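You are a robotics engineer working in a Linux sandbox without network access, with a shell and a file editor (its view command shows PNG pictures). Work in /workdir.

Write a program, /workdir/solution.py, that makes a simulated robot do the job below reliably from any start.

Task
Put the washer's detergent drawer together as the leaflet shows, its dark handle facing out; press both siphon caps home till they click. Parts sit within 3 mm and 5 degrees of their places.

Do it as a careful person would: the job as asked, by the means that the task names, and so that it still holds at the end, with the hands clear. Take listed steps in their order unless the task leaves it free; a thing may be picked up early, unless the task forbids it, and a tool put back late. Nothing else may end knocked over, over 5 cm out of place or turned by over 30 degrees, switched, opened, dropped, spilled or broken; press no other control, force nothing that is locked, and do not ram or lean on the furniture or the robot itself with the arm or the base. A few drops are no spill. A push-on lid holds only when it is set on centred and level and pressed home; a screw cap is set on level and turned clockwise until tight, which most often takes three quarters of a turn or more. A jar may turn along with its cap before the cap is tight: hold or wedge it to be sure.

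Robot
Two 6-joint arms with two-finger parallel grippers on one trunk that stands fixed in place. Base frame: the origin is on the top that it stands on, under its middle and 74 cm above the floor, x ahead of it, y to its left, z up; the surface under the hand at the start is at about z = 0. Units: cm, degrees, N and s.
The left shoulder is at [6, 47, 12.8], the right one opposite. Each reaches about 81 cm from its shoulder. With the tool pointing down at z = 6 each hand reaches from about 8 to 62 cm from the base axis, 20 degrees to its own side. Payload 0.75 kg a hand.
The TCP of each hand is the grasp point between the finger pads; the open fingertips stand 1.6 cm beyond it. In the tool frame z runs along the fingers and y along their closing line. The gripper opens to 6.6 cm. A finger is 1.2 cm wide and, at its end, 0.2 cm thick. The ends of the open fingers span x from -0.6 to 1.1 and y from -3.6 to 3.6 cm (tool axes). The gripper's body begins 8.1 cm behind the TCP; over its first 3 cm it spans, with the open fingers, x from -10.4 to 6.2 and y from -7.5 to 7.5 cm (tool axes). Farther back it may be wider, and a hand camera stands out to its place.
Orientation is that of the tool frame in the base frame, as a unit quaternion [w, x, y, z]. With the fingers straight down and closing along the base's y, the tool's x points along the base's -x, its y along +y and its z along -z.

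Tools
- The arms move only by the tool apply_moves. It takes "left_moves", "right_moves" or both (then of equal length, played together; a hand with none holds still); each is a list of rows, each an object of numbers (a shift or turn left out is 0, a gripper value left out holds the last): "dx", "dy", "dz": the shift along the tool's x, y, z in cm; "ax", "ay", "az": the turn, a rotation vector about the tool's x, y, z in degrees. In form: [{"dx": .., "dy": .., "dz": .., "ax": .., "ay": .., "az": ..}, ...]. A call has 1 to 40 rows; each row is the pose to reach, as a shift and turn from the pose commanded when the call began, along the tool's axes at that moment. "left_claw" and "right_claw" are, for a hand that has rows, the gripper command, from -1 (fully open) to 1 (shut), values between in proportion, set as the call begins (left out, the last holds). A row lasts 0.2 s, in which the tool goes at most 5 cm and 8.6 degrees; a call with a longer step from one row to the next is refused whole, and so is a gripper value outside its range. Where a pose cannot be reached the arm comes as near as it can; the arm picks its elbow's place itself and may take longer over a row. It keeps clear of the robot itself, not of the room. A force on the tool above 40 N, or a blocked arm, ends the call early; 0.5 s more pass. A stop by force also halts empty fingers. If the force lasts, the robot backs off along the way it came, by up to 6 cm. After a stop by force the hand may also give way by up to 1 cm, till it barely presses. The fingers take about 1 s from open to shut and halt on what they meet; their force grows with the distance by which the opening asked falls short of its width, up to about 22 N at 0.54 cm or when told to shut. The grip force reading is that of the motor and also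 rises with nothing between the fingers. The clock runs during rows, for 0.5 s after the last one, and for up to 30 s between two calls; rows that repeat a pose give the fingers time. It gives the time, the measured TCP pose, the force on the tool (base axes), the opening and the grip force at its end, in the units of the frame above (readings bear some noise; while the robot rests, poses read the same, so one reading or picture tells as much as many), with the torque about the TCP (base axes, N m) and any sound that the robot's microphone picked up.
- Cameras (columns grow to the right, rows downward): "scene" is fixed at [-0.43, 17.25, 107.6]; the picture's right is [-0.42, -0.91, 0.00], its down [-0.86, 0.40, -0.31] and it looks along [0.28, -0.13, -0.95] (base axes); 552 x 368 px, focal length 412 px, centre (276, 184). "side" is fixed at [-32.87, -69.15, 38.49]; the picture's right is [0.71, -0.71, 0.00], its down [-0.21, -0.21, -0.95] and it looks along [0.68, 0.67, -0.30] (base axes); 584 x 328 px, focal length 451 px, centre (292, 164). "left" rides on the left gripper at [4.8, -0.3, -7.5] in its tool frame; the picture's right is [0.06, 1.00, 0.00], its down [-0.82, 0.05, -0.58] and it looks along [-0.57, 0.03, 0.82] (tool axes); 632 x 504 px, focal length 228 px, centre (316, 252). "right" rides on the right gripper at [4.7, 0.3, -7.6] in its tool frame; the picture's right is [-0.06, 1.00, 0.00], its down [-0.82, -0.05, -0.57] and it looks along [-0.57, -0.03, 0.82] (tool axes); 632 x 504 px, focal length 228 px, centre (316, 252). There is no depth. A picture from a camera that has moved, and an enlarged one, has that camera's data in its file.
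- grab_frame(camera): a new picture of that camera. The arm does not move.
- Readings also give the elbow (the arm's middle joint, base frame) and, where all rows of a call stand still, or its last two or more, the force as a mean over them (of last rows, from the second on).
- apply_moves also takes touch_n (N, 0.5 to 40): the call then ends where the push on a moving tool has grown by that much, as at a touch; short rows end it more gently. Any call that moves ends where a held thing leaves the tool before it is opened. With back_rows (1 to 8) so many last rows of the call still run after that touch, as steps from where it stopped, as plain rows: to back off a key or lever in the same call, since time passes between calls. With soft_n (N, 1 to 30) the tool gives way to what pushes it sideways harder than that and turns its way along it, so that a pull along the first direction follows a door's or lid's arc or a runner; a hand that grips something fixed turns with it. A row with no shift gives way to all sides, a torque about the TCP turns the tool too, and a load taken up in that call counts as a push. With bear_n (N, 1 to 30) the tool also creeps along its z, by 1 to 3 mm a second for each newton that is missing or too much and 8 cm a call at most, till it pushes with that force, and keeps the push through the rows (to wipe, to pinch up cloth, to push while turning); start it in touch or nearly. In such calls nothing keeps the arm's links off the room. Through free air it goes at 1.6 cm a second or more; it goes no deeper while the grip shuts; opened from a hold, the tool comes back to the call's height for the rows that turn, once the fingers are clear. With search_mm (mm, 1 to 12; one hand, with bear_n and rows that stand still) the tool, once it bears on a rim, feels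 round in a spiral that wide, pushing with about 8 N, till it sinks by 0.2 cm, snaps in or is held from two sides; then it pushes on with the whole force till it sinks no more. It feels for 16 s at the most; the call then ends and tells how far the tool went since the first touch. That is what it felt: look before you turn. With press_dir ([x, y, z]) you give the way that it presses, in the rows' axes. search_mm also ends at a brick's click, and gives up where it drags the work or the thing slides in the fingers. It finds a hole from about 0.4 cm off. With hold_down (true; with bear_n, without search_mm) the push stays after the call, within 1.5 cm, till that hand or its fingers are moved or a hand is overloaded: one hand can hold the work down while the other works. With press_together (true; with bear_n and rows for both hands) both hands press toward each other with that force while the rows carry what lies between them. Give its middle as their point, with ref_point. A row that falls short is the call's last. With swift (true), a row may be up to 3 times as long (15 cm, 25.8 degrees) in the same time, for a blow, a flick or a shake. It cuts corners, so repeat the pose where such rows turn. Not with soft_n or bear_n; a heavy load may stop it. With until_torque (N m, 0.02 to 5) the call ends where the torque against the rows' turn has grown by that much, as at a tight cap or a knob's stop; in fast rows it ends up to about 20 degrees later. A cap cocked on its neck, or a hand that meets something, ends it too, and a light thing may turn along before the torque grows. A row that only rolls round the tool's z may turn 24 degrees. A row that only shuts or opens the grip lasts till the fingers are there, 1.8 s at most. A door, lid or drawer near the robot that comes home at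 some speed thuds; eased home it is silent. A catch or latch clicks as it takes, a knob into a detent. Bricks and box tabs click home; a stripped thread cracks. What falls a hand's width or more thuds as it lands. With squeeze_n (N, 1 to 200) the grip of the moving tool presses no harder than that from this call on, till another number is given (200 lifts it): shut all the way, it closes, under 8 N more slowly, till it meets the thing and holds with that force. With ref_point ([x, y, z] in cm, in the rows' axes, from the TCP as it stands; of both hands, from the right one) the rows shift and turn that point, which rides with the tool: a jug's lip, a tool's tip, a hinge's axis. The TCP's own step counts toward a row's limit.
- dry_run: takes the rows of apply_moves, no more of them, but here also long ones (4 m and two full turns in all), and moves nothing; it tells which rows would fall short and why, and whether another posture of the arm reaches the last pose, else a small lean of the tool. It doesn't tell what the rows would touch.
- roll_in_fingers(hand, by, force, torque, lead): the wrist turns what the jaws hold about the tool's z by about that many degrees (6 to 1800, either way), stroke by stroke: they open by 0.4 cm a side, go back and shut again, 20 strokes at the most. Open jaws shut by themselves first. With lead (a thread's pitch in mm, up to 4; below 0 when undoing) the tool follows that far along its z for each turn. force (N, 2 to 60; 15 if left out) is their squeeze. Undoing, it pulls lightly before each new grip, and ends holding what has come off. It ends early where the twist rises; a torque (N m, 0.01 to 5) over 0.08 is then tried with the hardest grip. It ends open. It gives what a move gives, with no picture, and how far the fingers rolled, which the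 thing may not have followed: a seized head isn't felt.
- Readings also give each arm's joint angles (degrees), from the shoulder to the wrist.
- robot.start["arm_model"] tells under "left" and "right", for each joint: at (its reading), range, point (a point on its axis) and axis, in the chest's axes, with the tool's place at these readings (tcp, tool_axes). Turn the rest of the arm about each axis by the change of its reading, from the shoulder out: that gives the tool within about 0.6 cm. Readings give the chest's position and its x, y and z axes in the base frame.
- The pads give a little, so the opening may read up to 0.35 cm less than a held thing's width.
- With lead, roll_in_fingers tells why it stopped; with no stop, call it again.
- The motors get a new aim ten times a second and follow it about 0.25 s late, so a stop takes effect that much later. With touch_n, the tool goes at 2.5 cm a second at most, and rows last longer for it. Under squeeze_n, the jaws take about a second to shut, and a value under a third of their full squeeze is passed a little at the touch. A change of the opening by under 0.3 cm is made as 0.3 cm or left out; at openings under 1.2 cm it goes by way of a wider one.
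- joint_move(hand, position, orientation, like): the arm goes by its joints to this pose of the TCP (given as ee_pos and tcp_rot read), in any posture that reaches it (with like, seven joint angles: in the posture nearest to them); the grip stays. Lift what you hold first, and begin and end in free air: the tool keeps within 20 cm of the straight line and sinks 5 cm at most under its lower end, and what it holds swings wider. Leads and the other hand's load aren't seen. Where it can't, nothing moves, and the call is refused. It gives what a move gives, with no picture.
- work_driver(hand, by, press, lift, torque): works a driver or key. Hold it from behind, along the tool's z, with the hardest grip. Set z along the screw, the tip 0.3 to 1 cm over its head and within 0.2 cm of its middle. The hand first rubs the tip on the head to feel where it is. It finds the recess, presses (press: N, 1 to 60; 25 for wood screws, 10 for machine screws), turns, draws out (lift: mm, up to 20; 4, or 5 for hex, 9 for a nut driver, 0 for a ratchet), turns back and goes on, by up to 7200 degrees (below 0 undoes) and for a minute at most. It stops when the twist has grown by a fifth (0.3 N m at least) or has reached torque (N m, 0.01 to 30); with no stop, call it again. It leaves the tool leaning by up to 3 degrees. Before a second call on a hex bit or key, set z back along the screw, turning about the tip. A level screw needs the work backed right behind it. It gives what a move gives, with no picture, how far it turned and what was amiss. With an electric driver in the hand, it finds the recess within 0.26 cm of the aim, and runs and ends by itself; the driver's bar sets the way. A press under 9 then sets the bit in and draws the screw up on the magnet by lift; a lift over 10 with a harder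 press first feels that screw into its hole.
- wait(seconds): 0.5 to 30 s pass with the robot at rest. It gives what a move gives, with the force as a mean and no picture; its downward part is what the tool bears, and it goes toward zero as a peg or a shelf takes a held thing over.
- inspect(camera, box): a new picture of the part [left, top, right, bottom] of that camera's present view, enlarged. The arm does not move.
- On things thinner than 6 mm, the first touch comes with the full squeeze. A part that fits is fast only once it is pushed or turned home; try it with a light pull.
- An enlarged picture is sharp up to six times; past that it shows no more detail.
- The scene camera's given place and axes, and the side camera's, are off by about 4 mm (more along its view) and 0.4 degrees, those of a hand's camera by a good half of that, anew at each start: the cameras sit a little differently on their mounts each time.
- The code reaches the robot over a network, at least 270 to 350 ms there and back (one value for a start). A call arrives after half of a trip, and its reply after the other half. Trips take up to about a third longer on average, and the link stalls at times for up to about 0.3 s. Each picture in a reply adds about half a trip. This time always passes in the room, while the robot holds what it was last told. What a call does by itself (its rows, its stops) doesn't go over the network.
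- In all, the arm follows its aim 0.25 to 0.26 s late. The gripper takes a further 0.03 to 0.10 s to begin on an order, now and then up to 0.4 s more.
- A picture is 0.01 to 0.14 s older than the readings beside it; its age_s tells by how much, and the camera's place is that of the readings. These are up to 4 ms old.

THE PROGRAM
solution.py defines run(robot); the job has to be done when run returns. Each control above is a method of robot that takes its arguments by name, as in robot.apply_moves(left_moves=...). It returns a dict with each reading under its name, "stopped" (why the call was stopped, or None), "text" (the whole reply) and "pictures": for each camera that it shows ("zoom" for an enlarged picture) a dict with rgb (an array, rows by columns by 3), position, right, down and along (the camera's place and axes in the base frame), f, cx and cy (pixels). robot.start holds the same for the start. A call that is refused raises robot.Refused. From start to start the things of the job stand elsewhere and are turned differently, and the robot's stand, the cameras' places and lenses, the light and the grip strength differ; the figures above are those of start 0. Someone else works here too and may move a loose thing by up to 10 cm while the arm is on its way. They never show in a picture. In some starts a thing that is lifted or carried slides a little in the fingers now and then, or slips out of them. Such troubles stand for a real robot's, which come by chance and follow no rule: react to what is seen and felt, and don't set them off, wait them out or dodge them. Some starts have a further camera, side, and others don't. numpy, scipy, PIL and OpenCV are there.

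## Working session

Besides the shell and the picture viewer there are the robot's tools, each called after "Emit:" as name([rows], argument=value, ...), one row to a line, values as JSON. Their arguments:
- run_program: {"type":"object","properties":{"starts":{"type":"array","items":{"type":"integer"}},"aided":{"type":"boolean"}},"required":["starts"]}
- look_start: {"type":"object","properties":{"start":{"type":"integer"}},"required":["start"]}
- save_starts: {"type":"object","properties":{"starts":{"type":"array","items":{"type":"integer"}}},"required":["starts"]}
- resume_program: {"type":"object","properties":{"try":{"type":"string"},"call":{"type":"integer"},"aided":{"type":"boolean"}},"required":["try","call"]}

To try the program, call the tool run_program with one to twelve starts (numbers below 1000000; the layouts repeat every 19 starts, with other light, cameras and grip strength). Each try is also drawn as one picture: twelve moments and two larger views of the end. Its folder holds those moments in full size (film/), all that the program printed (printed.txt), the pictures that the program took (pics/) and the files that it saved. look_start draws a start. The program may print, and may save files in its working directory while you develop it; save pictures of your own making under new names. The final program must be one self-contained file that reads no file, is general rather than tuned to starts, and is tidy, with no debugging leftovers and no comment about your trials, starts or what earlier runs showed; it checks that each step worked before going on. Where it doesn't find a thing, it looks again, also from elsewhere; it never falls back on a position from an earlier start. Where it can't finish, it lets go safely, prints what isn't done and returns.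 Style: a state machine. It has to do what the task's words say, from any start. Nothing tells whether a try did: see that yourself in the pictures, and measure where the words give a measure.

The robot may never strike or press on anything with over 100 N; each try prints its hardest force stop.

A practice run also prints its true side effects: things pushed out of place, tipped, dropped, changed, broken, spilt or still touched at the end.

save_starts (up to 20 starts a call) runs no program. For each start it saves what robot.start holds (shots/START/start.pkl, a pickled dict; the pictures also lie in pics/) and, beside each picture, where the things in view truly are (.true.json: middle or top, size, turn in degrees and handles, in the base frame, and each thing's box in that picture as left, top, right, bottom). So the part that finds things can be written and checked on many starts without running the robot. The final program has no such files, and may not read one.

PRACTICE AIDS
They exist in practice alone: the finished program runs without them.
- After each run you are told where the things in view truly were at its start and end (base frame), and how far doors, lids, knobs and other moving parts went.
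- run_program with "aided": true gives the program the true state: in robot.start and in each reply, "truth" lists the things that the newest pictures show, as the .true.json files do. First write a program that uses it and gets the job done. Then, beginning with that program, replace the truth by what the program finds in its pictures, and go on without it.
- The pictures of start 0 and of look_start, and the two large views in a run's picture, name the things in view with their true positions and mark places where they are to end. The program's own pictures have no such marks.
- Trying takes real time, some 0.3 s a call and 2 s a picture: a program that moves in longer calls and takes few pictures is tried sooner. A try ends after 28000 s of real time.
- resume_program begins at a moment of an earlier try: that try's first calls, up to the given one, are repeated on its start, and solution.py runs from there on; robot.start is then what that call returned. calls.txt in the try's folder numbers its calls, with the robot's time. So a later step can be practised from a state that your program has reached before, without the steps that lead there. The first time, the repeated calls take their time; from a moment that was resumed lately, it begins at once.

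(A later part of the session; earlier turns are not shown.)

Emit:
run_program(starts=[1])

```text
start 1: the program ran to its end; ended at 4 s after 8 calls; force stops 0; side effects: none; picture: runs/002_start1/film.png
truly, at the start (base frame, cm): detergent drawer body middle [23.5, -0.2, 2.2], turned -81.0 degrees; divider wall middle [24.3, 27.0, 3.7], turned -110.0 degrees; divider wall middle [21.2, 18.5, 3.7], turned -110.0 degrees; liquid gate middle [22.7, 22.8, 3.7], turned -110.0 degrees; softener insert middle [20.2, -37.7, 2.9], turned -6.0 degrees; bleach insert middle [-1.2, -17.5, 2.9], turned 96.0 degrees; drawer fascia middle [13.5, -24.5, 3.0], turned -90.0 degrees; blue siphon cap middle [6.6, -10.5, 1.1], turned -29.0 degrees; green siphon cap middle [28.0, -21.5, 1.1], turned -174.0 degrees; slotted holder middle [22.7, 22.8, 1.1], turned -110.0 degrees; leaflet middle [48.6, 7.3, 13.3], turned -88.0 degrees
truly, at the end (base frame, cm): detergent drawer body middle [23.5, -0.2, 2.2], turned -81.0 degrees; divider wall middle [24.3, 27.0, 3.7], turned -110.0 degrees; divider wall middle [21.2, 18.5, 3.7], turned -110.0 degrees; liquid gate middle [22.7, 22.8, 3.7], turned -110.0 degrees; softener insert middle [20.2, -37.7, 2.9], turned -6.0 degrees; bleach insert middle [-1.2, -17.5, 2.9], turned 96.0 degrees; drawer fascia middle [13.5, -24.5, 3.0], turned -90.0 degrees; blue siphon cap middle [6.6, -10.5, 1.1], turned -29.0 degrees; green siphon cap middle [28.0, -21.5, 1.1], turned -174.0 degrees; slotted holder middle [22.7, 22.8, 1.1], turned -110.0 degrees; leaflet middle [48.6, 7.3, 13.3], turned -88.0 degrees
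times; it has an f, cx and cy of its own {'zoom': {'position': array([-14.49,  -7.6 , 111.42]), 'right': array([-0.0668, -0.9978,  0.    ]), 'down': array([-0.9487,  0.0635, -0.3096]), 'along': array([ 0.3089, -0.0207, -0.9509]), 'f': 2384.3, 'cx': 956.8, 'cy': 975.2, 'age_s': 0.039, 'rgb': (368, 552, 3)}}
5.81 times; it has an f, cx and cy of its own {'zoom': {'position': array([-14.49,  -7.6 , 111.42]), 'right': array([-0.0668, -0.9978,  0.    ]), 'down': array([-0.9487,  0.0635, -0.3096]), 'along': array([ 0.3089, -0.0207, -0.9509]), 'f': 2258.8, 'cx': 470.7, 'cy': 924.8, 'age_s': 0.044, 'rgb': (368, 552, 3)}}
6.13 times; it has an f, cx and cy of its own {'zoom': {'position': array([-14.49,  -7.6 , 111.42]), 'right': array([-0.0668, -0.9978,  0.    ]), 'down': array([-0.9487,  0.0635, -0.3096]), 'along': array([ 0.3089, -0.0207, -0.9509]), 'f': 2384.3, 'cx': 956.8, 'cy': 637.9, 'age_s': 0.026, 'rgb': (368, 552, 3)}}
5.81 times; it has an f, cx and cy of its own {'zoom': {'position': array([-14.49,  -7.6 , 111.42]), 'right': array([-0.0668, -0.9978,  0.    ]), 'down': array([-0.9487,  0.0635, -0.3096]), 'along': array([ 0.3089, -0.0207, -0.9509]), 'f': 2258.8, 'cx': 470.7, 'cy': 605.3, 'age_s': 0.041, 'rgb': (368, 552, 3)}}
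3.87 times; it has an f, cx and cy of its own {'zoom': {'position': array([-14.49,  -7.6 , 111.42]), 'right': array([-0.0668, -0.9978,  0.    ]), 'down': array([-0.9487,  0.0635, -0.3096]), 'along': array([ 0.3089, -0.0207, -0.9509]), 'f': 1505.9, 'cx': 396.1, 'cy': 228.5, 'age_s': 0.046, 'rgb': (368, 552, 3)}}
4.60 times; it has an f, cx and cy of its own {'zoom': {'position': array([-14.49,  -7.6 , 111.42]), 'right': array([-0.0668, -0.9978,  0.    ]), 'down': array([-0.9487,  0.0635, -0.3096]), 'along': array([ 0.3089, -0.0207, -0.9509]), 'f': 1788.2, 'cx': 775.1, 'cy': 202.4, 'age_s': 0.051, 'rgb': (368, 552, 3)}}
4.91 times; it has an f, cx and cy of its own {'zoom': {'position': array([-14.49,  -7.6 , 111.42]), 'right': array([-0.0668, -0.9978,  0.    ]), 'down': array([-0.9487,  0.0635, -0.3096]), 'along': array([ 0.3089, -0.0207, -0.9509]), 'f': 1907.4, 'cx': -38.0, 'cy': 215.9, 'age_s': 0.033, 'rgb': (368, 552, 3)}}
6.13 times; it has an f, cx and cy of its own {'zoom': {'position': array([-14.49,  -7.6 , 111.42]), 'right': array([-0.0668, -0.9978,  0.    ]), 'down': array([-0.9487,  0.0635, -0.3096]), 'along': array([ 0.3089, -0.0207, -0.9509]), 'f': 2384.3, 'cx': 128.8, 'cy': -159.5, 'age_s': 0.038, 'rgb': (368, 552, 3)}}
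```

```bash
cd /workdir; ls runs/002_start1 runs/002_start1/pics; cat runs/002_start1/calls.txt; cat > mont.py <<'E'
import sys
from PIL import Image
def mont(files,out,cols=3,scale=1.0):
    ims=[Image.open(f).convert('RGB') for f in files]
    ims=[i.resize((int(i.width*scale),int(i.height*scale)),Image.LANCZOS) for i in ims]
    w=max(i.width for i in ims);h=max(i.height for i in ims)
    rows=(len(ims)+cols-1)//cols
    W=Image.new('RGB',(w*cols,h*rows))
    for j,i in enumerate(ims): W.paste(i,(j%cols*w,j//cols*h))
    W.save(out)
if __name__=='__main__':
    mont(sys.argv[4:],sys.argv[1],int(sys.argv[2]),float(sys.argv[3]))
E
f=($(ls runs/002_start1/pics/*zoom*.png)); python3 mont.py tmp/a.png 2 1.6 ${f[@]:0:4};python3 mont.py tmp/b.png 2 1.6 ${f[@]:4:4}
```

```text
runs/002_start1:
calls.txt
film
film.png
pics
printed.txt
solution.py

runs/002_start1/pics:
000_left.json
000_left.png
000_right.json
000_right.png
000_scene.json
000_scene.png
000_side.json
000_side.png
001_zoom.json
001_zoom.png
002_zoom.json
002_zoom.png
003_zoom.json
003_zoom.png
004_zoom.json
004_zoom.png
005_zoom.json
005_zoom.png
006_zoom.json
006_zoom.png
007_zoom.json
007_zoom.png
008_zoom.json
008_zoom.png
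1 0.2 s inspect
2 0.6 s inspect
3 1.1 s inspect
4 1.5 s inspect
5 2.0 s inspect
6 2.4 s inspect
7 2.9 s inspect
8 3.3 s inspect
```

View /workdir/tmp/a.png

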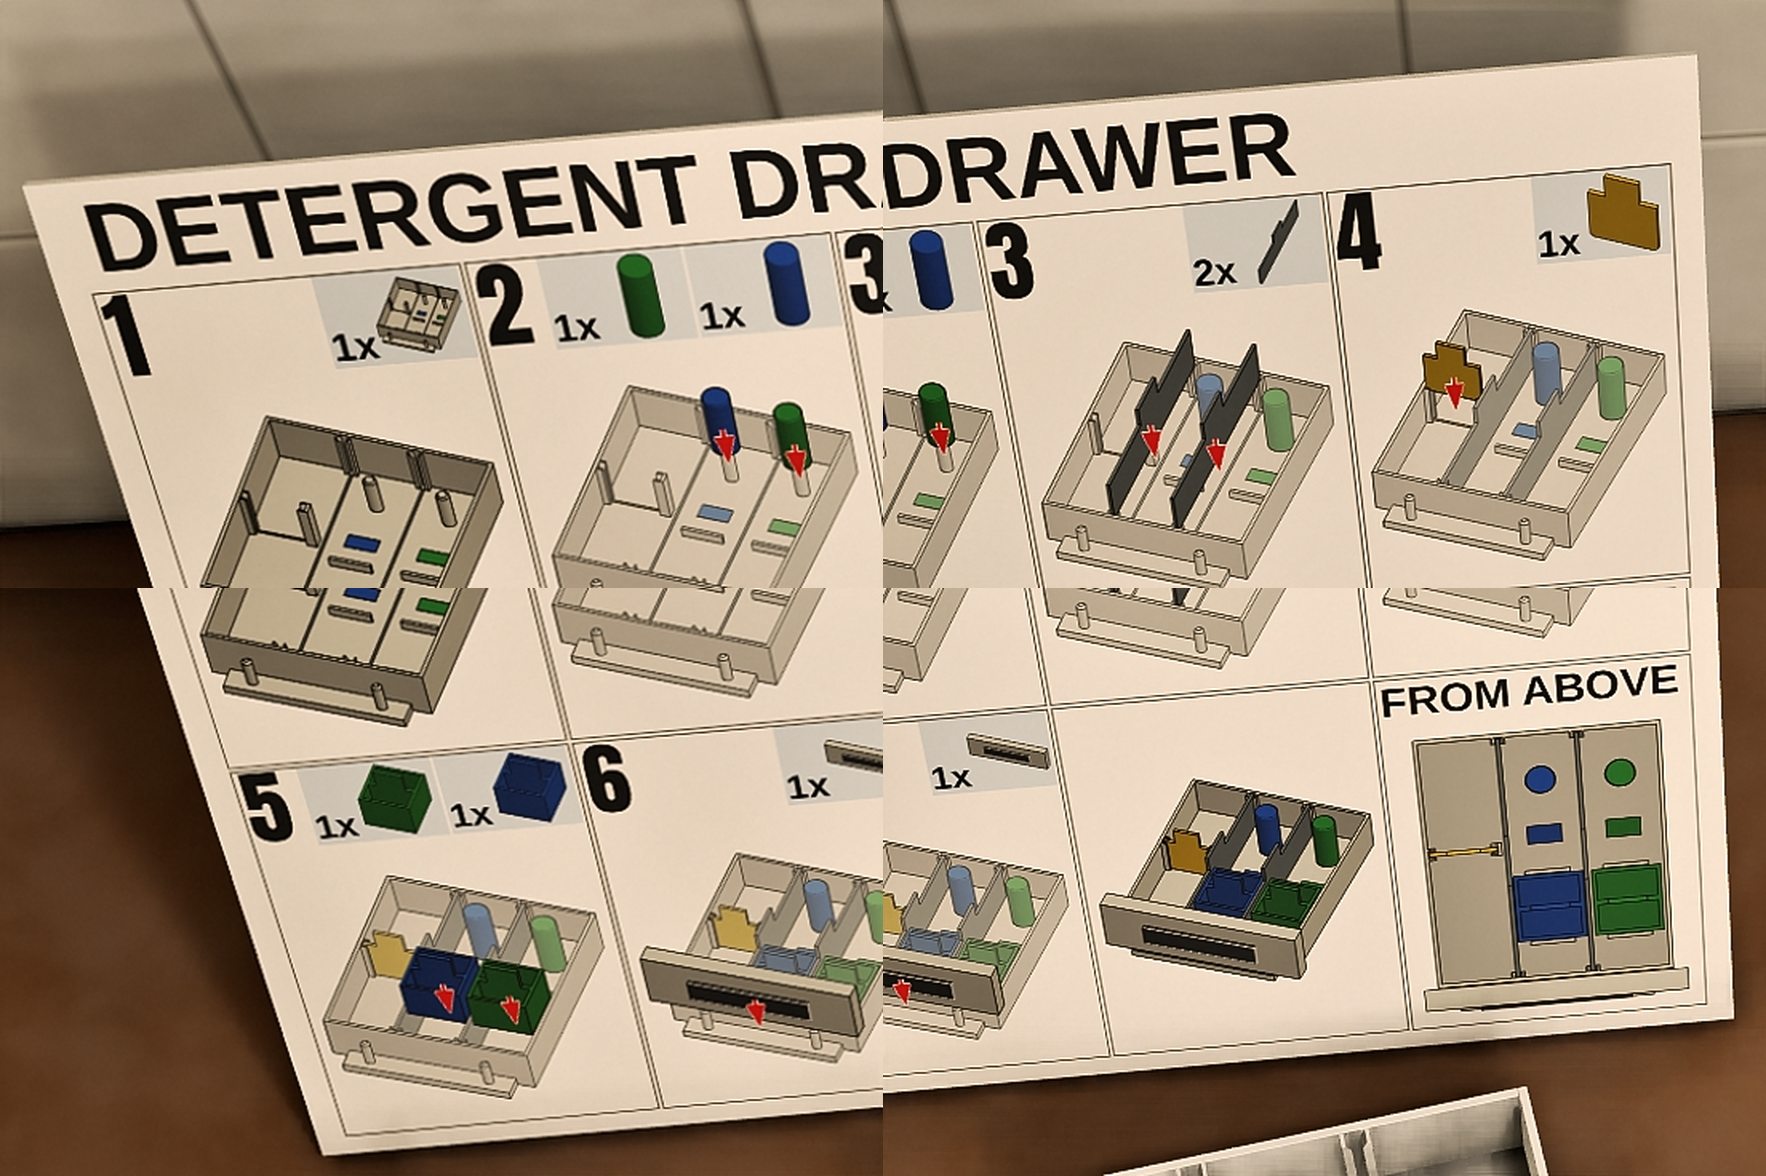

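View /workdir/tmp/b.png

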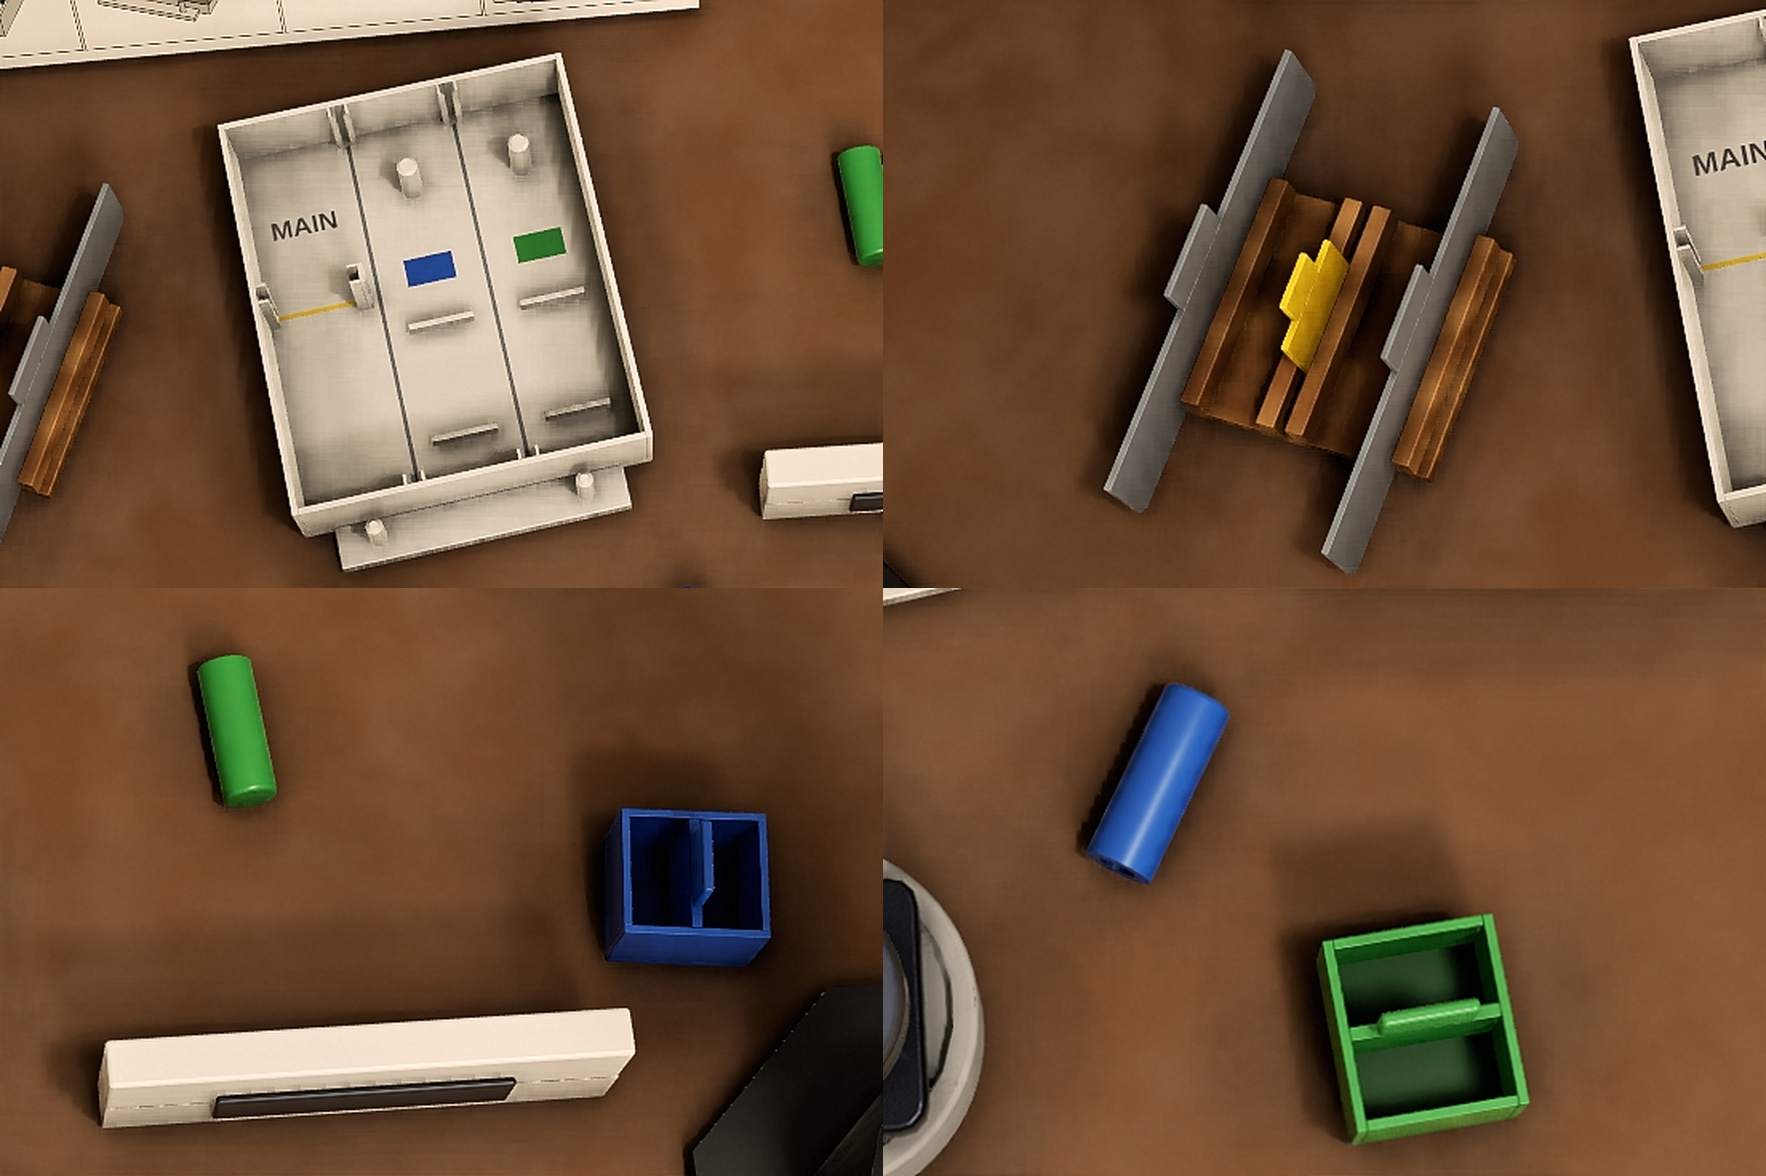

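Emit:
look_start(start=1)

```text
time_s: 0.0
left_ee_pos: [39.57, 46.96, 20.44]
left_tcp_rot: [-0.005, 0.002, 1.0, 0.001]
left_ft_force: [-0.1, 0.8, 0.3]
left_wrist_torque: [0.02, -0.01, -0.01]
left_opening: 6.59
left_finger_force: 0.1
left_joint angles: [0.1, -3.9, 0.0, 99.1, -0.1, 85.4, -0.2]
left_elbow: [9.9, 47.01, 43.09]
right_ee_pos: [33.66, -44.92, 34.72]
right_tcp_rot: [-0.004, 0.0, 1.0, 0.0]
right_ft_force: [0.1, -0.3, -0.6]
right_wrist_torque: [0.01, 0.01, -0.02]
right_opening: 6.59
right_finger_force: 0.1
right_joint angles: [4.3, -10.9, 0.0, 78.8, 0.1, 112.7, 4.2]
right_elbow: [6.1, -47.01, 43.39]
chest position: [0.01, 0.01, 12.8]
chest axes: [[1.0, -0.0002, 0.0], [0.0002, 1.0, 0.0], [0.0, 0.0, 1.0]]
pictures: runs/003_start1/pics/000_scene.png, runs/003_start1/pics/000_right.png, runs/003_start1/pics/000_left.png, runs/003_start1/pics/000_side.png
```

View /workdir/runs/002_start1/film.png

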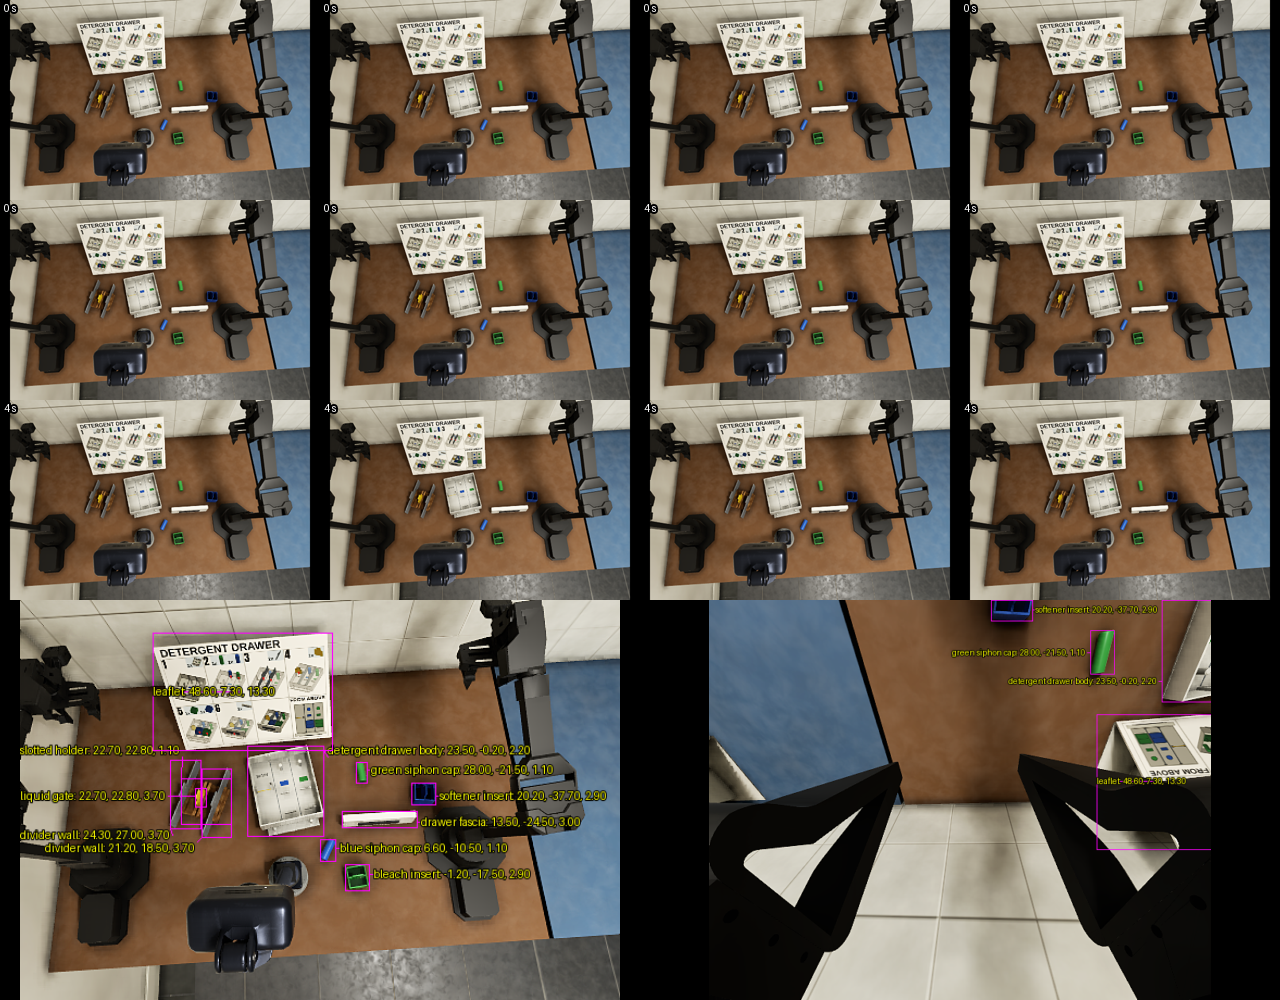

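```bash
cd /workdir; ls runs/002_start1/film runs/003_start1/*; python3 -c "
from PIL import Image
import glob
for f in glob.glob('runs/002_start1/film/*'): print(f,Image.open(f).size)"; python3 - <<'E'
import json,glob
keys=set()
for f in glob.glob('/workdir/shots/*/pics/*.true.json'):
    d=json.load(open(f)); keys|=set(d)
    for t in d['things']: keys|=set(t)
print(keys)
E
```

```text
runs/002_start1/film:
00_0s.png
01_0s.png
02_0s.png
03_0s.png
04_0s.png
05_0s.png
06_4s.png
07_4s.png
08_4s.png
09_4s.png
10_4s.png
11_4s.png

runs/003_start1/pics:
000_left.json
000_left.png
000_right.json
000_right.png
000_scene.json
000_scene.png
000_side.json
000_side.png
runs/002_start1/film/01_0s.png (640, 400)
runs/002_start1/film/07_4s.png (640, 400)
runs/002_start1/film/03_0s.png (640, 400)
runs/002_start1/film/11_4s.png (640, 400)
runs/002_start1/film/09_4s.png (640, 400)
runs/002_start1/film/02_0s.png (640, 400)
runs/002_start1/film/08_4s.png (640, 400)
runs/002_start1/film/00_0s.png (640, 400)
runs/002_start1/film/10_4s.png (640, 400)
runs/002_start1/film/04_0s.png (640, 400)
runs/002_start1/film/05_0s.png (640, 400)
runs/002_start1/film/06_4s.png (640, 400)
{'time_s', 'things', 'yaw', 'tilt', 'size', 'foot_top_z', 'name', 'box', 'centre'}
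```

```bash
cd /workdir; cat > solution.py <<'E'
import numpy as np, time
from scipy.spatial.transform import Rotation as Rot
def q2R(q): return Rot.from_quat([q[1],q[2],q[3],q[0]]).as_matrix()
def R2q(R):
    q=Rot.from_matrix(R).as_quat(); return [float(q[3]),float(q[0]),float(q[1]),float(q[2])]
def down(yaw): return Rot.from_euler('z',yaw,degrees=True).as_matrix()@np.diag([-1.,1,-1])
def run(robot):
    print([a for a in dir(robot) if not a.startswith('_')])
    t=time.time()
    r=robot.joint_move(hand='right',position=[24,-3,16],orientation=R2q(down(90)))
    print(time.time()-t,r['text'],list(r),list(r['pictures']))
    t=time.time()
    r=robot.apply_moves(right_moves=[{'dz':1},{'dz':2}])
    print(time.time()-t,r['text'],list(r),list(r['pictures']))
    t=time.time()
    r=robot.wait(seconds=1)
    print(time.time()-t,r['text'],list(r),list(r['pictures']))
    t=time.time()
    r=robot.grab_frame(camera='right')
    print(time.time()-t,r['text'],list(r),list(r['pictures']))
    t=time.time()
    r=robot.inspect(camera='right',box=[158,0,474,252])
    print(time.time()-t,r['text'],list(r),list(r['pictures']))
    r=robot.dry_run(right_moves=[{'dx':-30}])
    print(r)
    r=robot.inspect(camera='scene',box=[200,60,400,220])
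    r=robot.grab_frame(camera='side')
    for i in range(6):
        t=time.time()
        r=robot.apply_moves(right_moves=[{'dy':0.1}])
        print(round(time.time()-t,2),r['time_s'],r['right_ee_pos'],r['right_tcp_rot'],r['right_joint angles'],r['right_ft_force'])
E
```

```text
(no output)
```

Emit:
run_program(starts=[1])

```text
start 1: the program ran to its end; ended at 13 s after 14 calls; force stops 0; side effects: none; picture: runs/004_start1/film.png
truly, at the start (base frame, cm): detergent drawer body middle [23.5, -0.2, 2.2], turned -81.0 degrees; divider wall middle [24.3, 27.0, 3.7], turned -110.0 degrees; divider wall middle [21.2, 18.5, 3.7], turned -110.0 degrees; liquid gate middle [22.7, 22.8, 3.7], turned -110.0 degrees; softener insert middle [20.2, -37.7, 2.9], turned -6.0 degrees; bleach insert middle [-1.2, -17.5, 2.9], turned 96.0 degrees; drawer fascia middle [13.5, -24.5, 3.0], turned -90.0 degrees; blue siphon cap middle [6.6, -10.5, 1.1], turned -29.0 degrees; green siphon cap middle [28.0, -21.5, 1.1], turned -174.0 degrees; slotted holder middle [22.7, 22.8, 1.1], turned -110.0 degrees; leaflet middle [48.6, 7.3, 13.3], turned -88.0 degrees
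truly, at the end (base frame, cm): detergent drawer body middle [23.5, -0.2, 2.2], turned -81.0 degrees; divider wall middle [24.3, 27.0, 3.7], turned -110.0 degrees; divider wall middle [21.2, 18.5, 3.7], turned -110.0 degrees; liquid gate middle [22.7, 22.8, 3.7], turned -110.0 degrees; softener insert middle [20.2, -37.7, 2.9], turned -6.0 degrees; bleach insert middle [-1.2, -17.5, 2.9], turned 96.0 degrees; drawer fascia middle [13.5, -24.5, 3.0], turned -90.0 degrees; blue siphon cap middle [6.6, -10.5, 1.1], turned -29.0 degrees; green siphon cap middle [28.0, -21.5, 1.1], turned -174.0 degrees; leaflet middle [48.6, 7.3, 13.3], turned -88.0 degrees; slotted holder middle [22.7, 22.8, 1.1], turned -110.0 degrees

1.1782333850860596 time_s: 5.1
left_ee_pos: [39.58, 46.96, 20.43]
left_tcp_rot: [-0.004, 0.002, 1.0, 0.001]
left_ft_force: [0.6, 0.2, 0.3]
left_mean force: [-0.13, 0.06, 0.35]
left_wrist_torque: [0.01, 0.05, 0.03]
left_opening: 6.59
left_finger_force: 0.1
left_joint angles: [0.1, -3.9, 0.0, 99.1, -0.1, 85.4, -0.2]
left_elbow: [9.9, 47.01, 43.09]
right_ee_pos: [24.07, -3.07, 13.78]
right_tcp_rot: [-0.003, -0.706, 0.708, -0.002]
right_ft_force: [0.9, 1.4, 1.8]
right_mean force: [0.8, 1.31, 2.31]
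right_wrist_torque: [-0.1, 0.05, 0.01]
right_opening: 6.59
right_finger_force: 0.1
right_joint angles: [67.7, 24.6, 0.0, 72.8, -0.1, 83.0, -22.2]
right_elbow: [12.8, -30.39, 37.59]
chest position: [0.01, 0.01, 12.8]
chest axes: [[1.0, 0.0, 0.0], [0.0, 1.0, 0.0], [0.0, 0.0, 1.0]] ['stopped', 'text', 'time_s', 'left_ee_pos', 'left_tcp_rot', 'left_ft_force', 'left_mean force', 'left_wrist_torque', 'left_opening', 'left_finger_force', 'left_joint angles', 'left_elbow', 'right_ee_pos', 'right_tcp_rot', 'right_ft_force', 'right_mean force', 'right_wrist_torque', 'right_opening', 'right_finger_force', 'right_joint angles', 'right_elbow', 'chest position', 'chest axes', 'pictures'] []
1.3560774326324463 taken ['stopped', 'text', 'taken', 'pictures'] ['right']
1.0143420696258545 2.00 times; it has an f, cx and cy of its own ['stopped', 'text', '2.00 times; it has an f, cx and cy of its own', 'pictures'] ['zoom']
{'stopped': None, 'text': 'right hand would fall short: row 1 (row 1: the arm is stretched; short by 20.1 cm and 0.0 degrees; no clear posture reaches the last pose from here)', 'right hand would fall short': 'row 1 (row 1: the arm is stretched; short by 20.1 cm and 0.0 degrees; no clear posture reaches the last pose from here)', 'pictures': {}}
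0.75 8.3 [24.02, -3.08, 13.65] [-0.004, -0.706, 0.708, -0.002] [67.7, 24.6, 0.0, 72.9, -0.1, 83.0, -22.2] [1.6, 1.4, 2.6]
0.72 9.3 [23.94, -3.09, 13.63] [-0.005, -0.707, 0.707, -0.002] [67.8, 24.7, 0.0, 73.0, -0.1, 83.0, -22.2] [0.5, 2.0, 1.8]
0.67 10.3 [23.84, -3.04, 13.58] [-0.005, -0.707, 0.707, -0.002] [67.9, 24.7, 0.0, 73.0, -0.1, 83.0, -22.1] [2.0, 2.5, 1.8]
1.1 11.3 [23.73, -3.09, 13.38] [-0.007, -0.707, 0.707, -0.003] [68.0, 24.7, 0.0, 73.4, -0.1, 82.8, -22.0] [1.6, 3.4, 2.7]
0.64 12.3 [23.62, -3.11, 13.32] [-0.008, -0.707, 0.707, -0.004] [68.2, 24.7, 0.0, 73.5, -0.1, 82.8, -21.9] [1.3, 2.1, 3.0]
0.63 13.3 [23.51, -3.08, 13.29] [-0.008, -0.707, 0.707, -0.004] [68.3, 24.7, 0.0, 73.5, -0.1, 82.8, -21.8] [1.3, 3.5, 1.9]
```

```bash
cd /workdir; d=$(ls -d runs/* | tail -1); cat $d/printed.txt | head -120; ls $d/pics/*.png
```

```text
['Refused', 'start']
1.7833330631256104 time_s: 2.1
left_ee_pos: [39.57, 46.96, 20.44]
left_tcp_rot: [-0.005, 0.002, 1.0, 0.001]
left_ft_force: [-0.2, 0.7, -0.3]
left_wrist_torque: [0.05, 0.05, -0.02]
left_opening: 6.59
left_finger_force: 0.1
left_joint angles: [0.1, -3.9, 0.0, 99.1, -0.1, 85.4, -0.2]
left_elbow: [9.9, 47.01, 43.09]
right_ee_pos: [23.98, -3.47, 15.35]
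right_tcp_rot: [-0.01, -0.705, 0.709, -0.005]
right_ft_force: [-2.7, -6.1, -1.3]
right_wrist_torque: [-0.14, 0.05, -0.01]
right_opening: 6.59
right_finger_force: 0.1
right_joint angles: [67.6, 24.0, 0.0, 70.7, -0.1, 86.7, -22.1]
right_elbow: [12.7, -30.71, 37.81]
chest position: [0.01, 0.01, 12.8]
chest axes: [[1.0, 0.0, 0.0], [0.0, 1.0, 0.0], [0.0, 0.0, 1.0]] ['stopped', 'text', 'time_s', 'left_ee_pos', 'left_tcp_rot', 'left_ft_force', 'left_wrist_torque', 'left_opening', 'left_finger_force', 'left_joint angles', 'left_elbow', 'right_ee_pos', 'right_tcp_rot', 'right_ft_force', 'right_wrist_torque', 'right_opening', 'right_finger_force', 'right_joint angles', 'right_elbow', 'chest position', 'chest axes', 'pictures'] []
0.9090518951416016 time_s: 3.3
left_ee_pos: [39.57, 46.96, 20.44]
left_tcp_rot: [-0.005, 0.002, 1.0, 0.001]
left_ft_force: [0.1, -0.3, -0.4]
left_wrist_torque: [0.07, 0.06, -0.02]
left_opening: 6.59
left_finger_force: 0.0
left_joint angles: [0.1, -3.9, 0.0, 99.1, -0.1, 85.4, -0.2]
left_elbow: [9.9, 47.01, 43.09]
right_ee_pos: [24.09, -3.07, 13.89]
right_tcp_rot: [-0.002, -0.706, 0.708, -0.001]
right_ft_force: [1.0, 2.4, 3.2]
right_wrist_torque: [-0.14, 0.06, -0.01]
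right_opening: 6.59
right_finger_force: 0.0
right_joint angles: [67.7, 24.5, 0.0, 72.7, -0.1, 83.2, -22.2]
right_elbow: [12.8, -30.51, 37.6]
right joints allow a turn about the tool's z of: [190.0, -150.0]
chest position: [0.01, 0.01, 12.8]
chest axes: [[1.0, 0.0, 0.0], [0.0, 1.0, 0.0], [0.0, 0.0, 1.0]] ['stopped', 'text', 'time_s', 'left_ee_pos', 'left_tcp_rot', 'left_ft_force', 'left_wrist_torque', 'left_opening', 'left_finger_force', 'left_joint angles', 'left_elbow', 'right_ee_pos', 'right_tcp_rot', 'right_ft_force', 'right_wrist_torque', 'right_opening', 'right_finger_force', 'right_joint angles', 'right_elbow', "right joints allow a turn about the tool's z of", 'chest position', 'chest axes', 'pictures'] []
1.1782333850860596 time_s: 5.1
left_ee_pos: [39.58, 46.96, 20.43]
left_tcp_rot: [-0.004, 0.002, 1.0, 0.001]
left_ft_force: [0.6, 0.2, 0.3]
left_mean force: [-0.13, 0.06, 0.35]
left_wrist_torque: [0.01, 0.05, 0.03]
left_opening: 6.59
left_finger_force: 0.1
left_joint angles: [0.1, -3.9, 0.0, 99.1, -0.1, 85.4, -0.2]
left_elbow: [9.9, 47.01, 43.09]
right_ee_pos: [24.07, -3.07, 13.78]
right_tcp_rot: [-0.003, -0.706, 0.708, -0.002]
right_ft_force: [0.9, 1.4, 1.8]
right_mean force: [0.8, 1.31, 2.31]
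right_wrist_torque: [-0.1, 0.05, 0.01]
right_opening: 6.59
right_finger_force: 0.1
right_joint angles: [67.7, 24.6, 0.0, 72.8, -0.1, 83.0, -22.2]
right_elbow: [12.8, -30.39, 37.59]
chest position: [0.01, 0.01, 12.8]
chest axes: [[1.0, 0.0, 0.0], [0.0, 1.0, 0.0], [0.0, 0.0, 1.0]] ['stopped', 'text', 'time_s', 'left_ee_pos', 'left_tcp_rot', 'left_ft_force', 'left_mean force', 'left_wrist_torque', 'left_opening', 'left_finger_force', 'left_joint angles', 'left_elbow', 'right_ee_pos', 'right_tcp_rot', 'right_ft_force', 'right_mean force', 'right_wrist_torque', 'right_opening', 'right_finger_force', 'right_joint angles', 'right_elbow', 'chest position', 'chest axes', 'pictures'] []
1.3560774326324463 taken ['stopped', 'text', 'taken', 'pictures'] ['right']
1.0143420696258545 2.00 times; it has an f, cx and cy of its own ['stopped', 'text', '2.00 times; it has an f, cx and cy of its own', 'pictures'] ['zoom']
{'stopped': None, 'text': 'right hand would fall short: row 1 (row 1: the arm is stretched; short by 20.1 cm and 0.0 degrees; no clear posture reaches the last pose from here)', 'right hand would fall short': 'row 1 (row 1: the arm is stretched; short by 20.1 cm and 0.0 degrees; no clear posture reaches the last pose from here)', 'pictures': {}}
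0.75 8.3 [24.02, -3.08, 13.65] [-0.004, -0.706, 0.708, -0.002] [67.7, 24.6, 0.0, 72.9, -0.1, 83.0, -22.2] [1.6, 1.4, 2.6]
0.72 9.3 [23.94, -3.09, 13.63] [-0.005, -0.707, 0.707, -0.002] [67.8, 24.7, 0.0, 73.0, -0.1, 83.0, -22.2] [0.5, 2.0, 1.8]
0.67 10.3 [23.84, -3.04, 13.58] [-0.005, -0.707, 0.707, -0.002] [67.9, 24.7, 0.0, 73.0, -0.1, 83.0, -22.1] [2.0, 2.5, 1.8]
1.1 11.3 [23.73, -3.09, 13.38] [-0.007, -0.707, 0.707, -0.003] [68.0, 24.7, 0.0, 73.4, -0.1, 82.8, -22.0] [1.6, 3.4, 2.7]
0.64 12.3 [23.62, -3.11, 13.32] [-0.008, -0.707, 0.707, -0.004] [68.2, 24.7, 0.0, 73.5, -0.1, 82.8, -21.9] [1.3, 2.1, 3.0]
0.63 13.3 [23.51, -3.08, 13.29] [-0.008, -0.707, 0.707, -0.004] [68.3, 24.7, 0.0, 73.5, -0.1, 82.8, -21.8] [1.3, 3.5, 1.9]
runs/004_start1/pics/000_left.png
runs/004_start1/pics/000_right.png
runs/004_start1/pics/000_scene.png
runs/004_start1/pics/000_side.png
runs/004_start1/pics/005_right.png
runs/004_start1/pics/006_zoom.png
runs/004_start1/pics/008_zoom.png
runs/004_start1/pics/009_side.png
```

```bash
cd /workdir; d=runs/004_start1/pics; python3 mont.py tmp/a.png 2 1.3 $d/005_right.png $d/006_zoom.png $d/008_zoom.png $d/009_side.png; cat $d/005_right.json $d/006_zoom.json
```

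```text
{"position": [23.68, -7.68, 21.39], "right": [-0.9979, 0.0638, 0.0021], "down": [0.0536, 0.8207, 0.5689], "along": [0.0347, 0.5679, -0.8224], "f": 227.5, "cx": 316.0, "cy": 252.0, "age_s": 0.021}{"position": [23.68, -7.68, 21.38], "right": [-0.9979, 0.0637, 0.0022], "down": [0.0536, 0.8209, 0.5686], "along": [0.0344, 0.5676, -0.8226], "f": 455.0, "cx": 316.0, "cy": 504.0, "age_s": 0.039}
```

View /workdir/tmp/a.png

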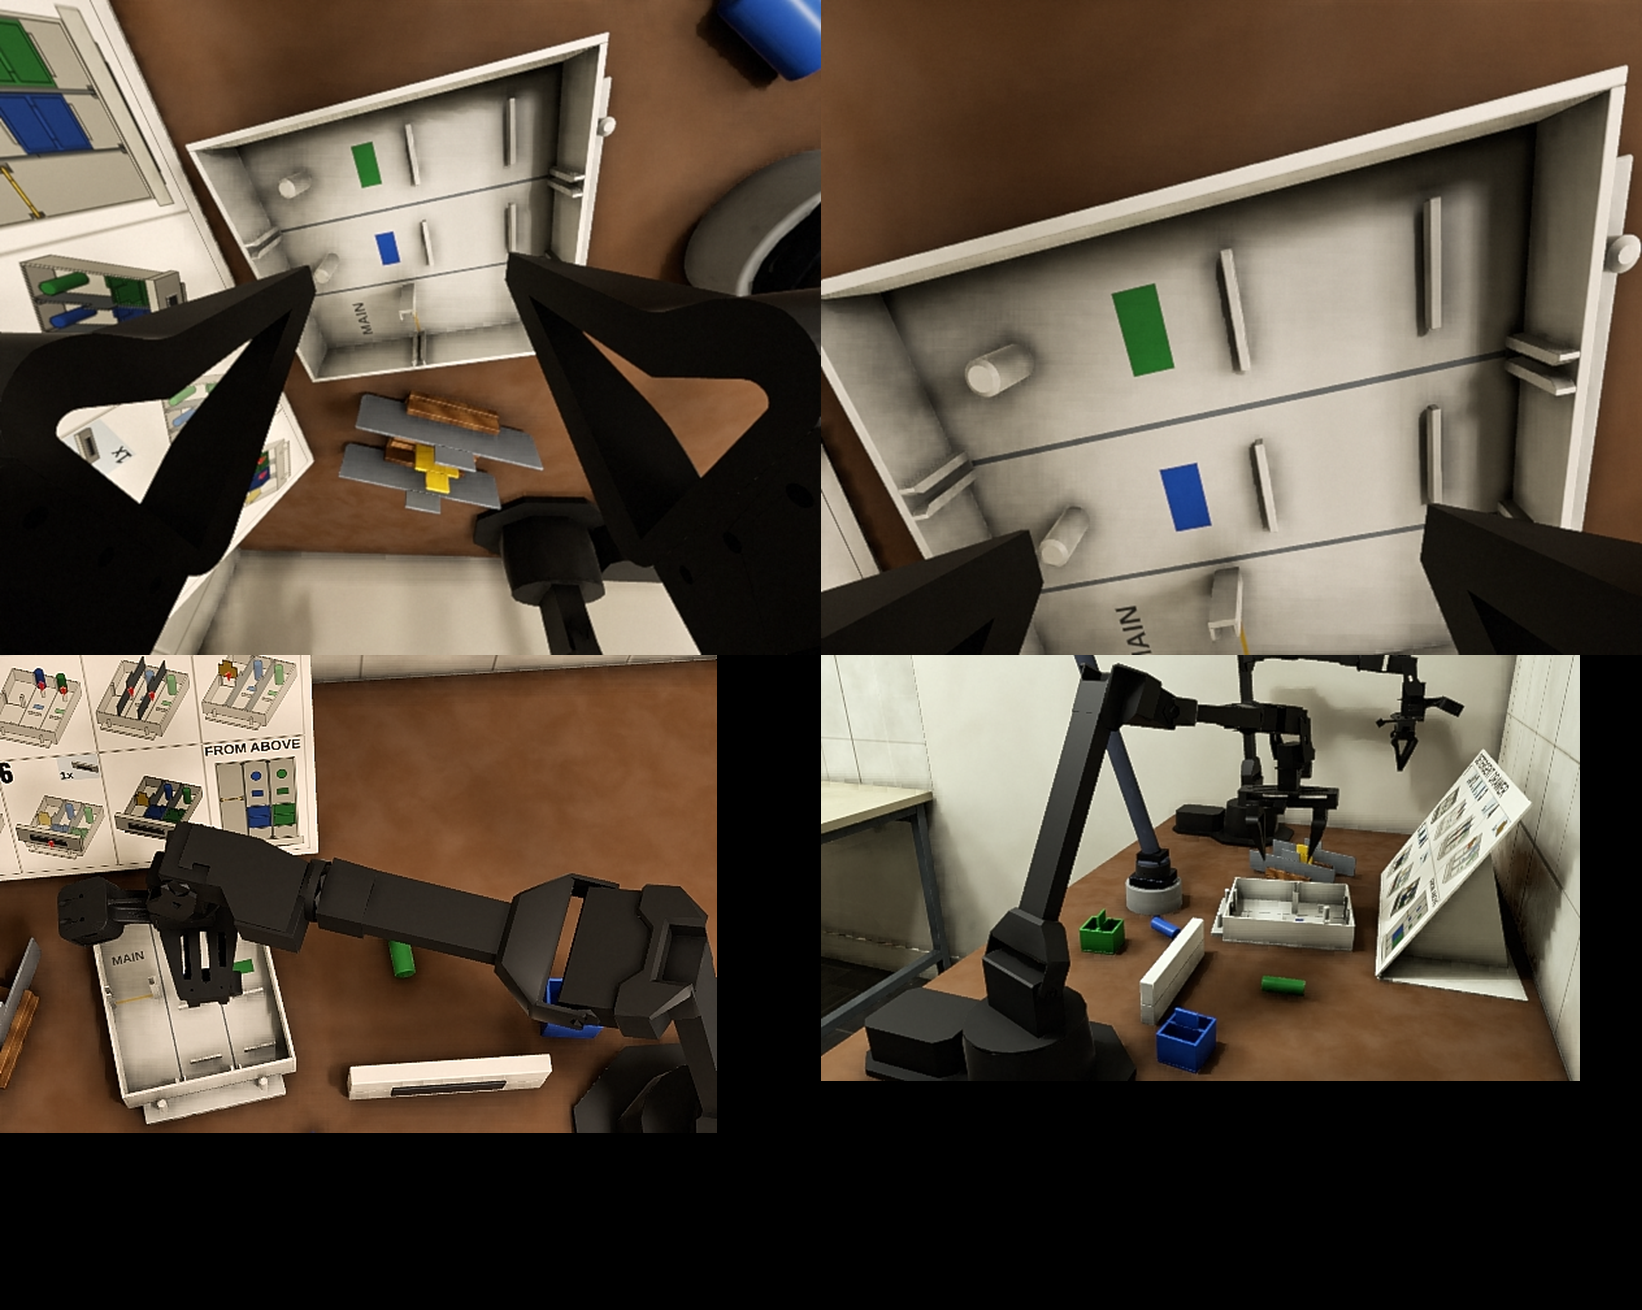

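```bash
cd /workdir; mkdir -p dev; cat > dev/x_base.py <<'E'
import numpy as np, time, pickle
from scipy.spatial.transform import Rotation as Rot
def q2R(q): return Rot.from_quat([q[1],q[2],q[3],q[0]]).as_matrix()
def R2q(R):
    q=Rot.from_matrix(R).as_quat(); return [float(q[3]),float(q[0]),float(q[1]),float(q[2])]
def rot(ax,a): return Rot.from_euler(ax,a,degrees=True).as_matrix()
def down(yaw,lean=0): return rot('z',yaw)@np.diag([-1.,1,-1])@rot('y',lean)
LOG=[]
class Arm:
    def __init__(s,robot,name):
        s.r=robot; s.n=name; s.last=robot.start; s.p,s.R=s.read()
    def read(s): return np.array(s.last[s.n+'_ee_pos']),q2R(s.last[s.n+'_tcp_rot'])
    def go(s,p,R,step=3.0,astep=7.0,hold=2,**kw):
        p=np.array(p,float); d=s.R.T@(p-s.p); w=Rot.from_matrix(s.R.T@R).as_rotvec(degrees=True)
        n=max(1,int(np.ceil(max(np.linalg.norm(d)/step,np.linalg.norm(w)/astep))))
        rows=[dict(zip(('dx','dy','dz','ax','ay','az'),map(float,np.r_[d,w]*min(1,(i+1)/n)))) for i in range(n+hold)]
        s.last=s.r.apply_moves(**{s.n+'_moves':rows},**kw)
        s.p,s.R=p,R
        if s.last['stopped']: print('STOP',s.last['stopped'])
        return s.last
    def shot(s,box=None,tag='',cam=None):
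        cam=cam or s.n
        r=s.r.inspect(camera=cam,box=[int(b) for b in box]) if box is not None else s.r.grab_frame(camera=cam)
        p=dict(list(r['pictures'].values())[0])
        LOG.append(dict(pic=p,cam=cam,tag=tag,read={k:v for k,v in s.last.items() if k not in('pictures','text')},cmd=(s.p,s.R),truth=r.get('truth')))
        return p
    def zoom(s,pt,k,tag=''):
        p,R=s.read(); c=p+R@[4.75,0,-7.55]; sg=1 if s.n=='left' else -1
        Rc=R@np.array([[.06*sg,1,0],[-.82,.05*sg,-.575],[-.57,.03*sg,.82]]).T
        v=Rc.T@(np.array(pt)-c); u=227.5*v[:2]/v[2]+[316,252]; h=np.array([316,252])/k
        u=np.clip(u,h,[632,504]-h)
        return s.shot(np.r_[u-h,u+h],tag)
def dump(): pickle.dump(LOG,open('log.pkl','wb'))
E
cat dev/x_base.py > solution.py; cat >> solution.py <<'E'
def run(robot):
    a=Arm(robot,'right'); l=Arm(robot,'left')
    Rd=rot('z',-81); c=np.array([23.5,-0.2,0])
    W=lambda x,y,z: c+Rd@[x,y,z]
    a.go([24,-20,22],down(60))
    a.go([24,-5,13],down(90),hold=5); a.shot(); 
    a.zoom(W(2.8,-8.5,3.5),5,'slotfront'); a.zoom(W(2.8,10.5,3.5),5,'slotback'); a.zoom(W(5.5,7.5,2),5,'post')
    a.go([20,-8,13],down(60),hold=5); a.shot();a.zoom(W(2.8,10.5,3),5,'slotback');a.zoom(W(5.5,-10,2),5,'peg')
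    a.go([16,-3,13],down(9),hold=5); a.shot();a.zoom(W(2.8,10.5,3),6,'slotback');a.zoom(W(-3,1,2),5,'gate');a.zoom(W(5.5,-10,2),5,'peg')
    a.go([22,0,13],down(9),hold=5); a.shot();a.zoom(W(-3,1,2),5,'gate');a.zoom(W(-8,1,2),5,'gate2')
    a.go([24,-12,10],down(99,15),hold=5); a.shot();a.zoom(W(2.8,10.5,3),6,'slotback');a.zoom(W(5.5,-10,2),6,'peg');a.zoom(W(5.5,7.5,2),6,'post');a.zoom(W(5.5,-3,1),3,'ribs')
    a.go([24,0,15],down(130),hold=5); a.shot()
    a.go([28,-21,10],down(60),hold=5); a.shot()
    a.go([18,-36,12],down(60),hold=5); a.shot(); a.zoom([20.2,-37.7,3],2)
    a.go([16,-28,14],down(0),hold=5); a.shot()
    a.go([12,-14,10],down(120),hold=5); a.shot(); a.zoom([6.6,-10.5,1],4)
    a.go([24,-30,22],down(60))
    l.go([24,26,15],down(-90),hold=5); l.shot(); l.zoom([22.7,22.8,3],2)
    l.go([20,24,15],down(-20),hold=5); l.shot()
    l.go([22,10,15],down(-81),hold=5); l.shot(); l.zoom(W(-3,1,2),6,'gate'); l.zoom(W(-8,1,3),5,'gate2')
    l.go([22,4,12],down(-81),hold=5); l.shot();
    l.go([22,4,14],down(0),hold=5); l.shot();
    dump()
E
```

```text
(no output)
```

Emit:
run_program(starts=[1])

```text
start 1: the program ran to its end; ended at 73 s after 51 calls; force stops 0; side effects: none; picture: runs/005_start1/film.png
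truly, at the start (base frame, cm): detergent drawer body middle [23.5, -0.2, 2.2], turned -81.0 degrees; divider wall middle [24.3, 27.0, 3.7], turned -110.0 degrees; divider wall middle [21.2, 18.5, 3.7], turned -110.0 degrees; liquid gate middle [22.7, 22.8, 3.7], turned -110.0 degrees; softener insert middle [20.2, -37.7, 2.9], turned -6.0 degrees; bleach insert middle [-1.2, -17.5, 2.9], turned 96.0 degrees; drawer fascia middle [13.5, -24.5, 3.0], turned -90.0 degrees; blue siphon cap middle [6.6, -10.5, 1.1], turned -29.0 degrees; green siphon cap middle [28.0, -21.5, 1.1], turned -174.0 degrees; slotted holder middle [22.7, 22.8, 1.1], turned -110.0 degrees; leaflet middle [48.6, 7.3, 13.3], turned -88.0 degrees
truly, at the end (base frame, cm): detergent drawer body middle [23.5, -0.2, 2.2], turned -81.0 degrees; divider wall middle [24.3, 27.0, 3.7], turned -110.0 degrees; divider wall middle [21.2, 18.5, 3.7], turned -110.0 degrees; liquid gate middle [22.7, 22.8, 3.7], turned -110.0 degrees; softener insert middle [20.2, -37.7, 2.9], turned -6.0 degrees; bleach insert middle [-1.2, -17.5, 2.9], turned 96.0 degrees; drawer fascia middle [13.5, -24.5, 3.0], turned -90.0 degrees; blue siphon cap middle [6.6, -10.5, 1.1], turned -29.0 degrees; green siphon cap middle [28.0, -21.5, 1.1], turned -174.0 degrees; slotted holder middle [22.7, 22.8, 1.1], turned -110.0 degrees; leaflet middle [48.6, 7.3, 13.3], turned -88.0 degrees
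```

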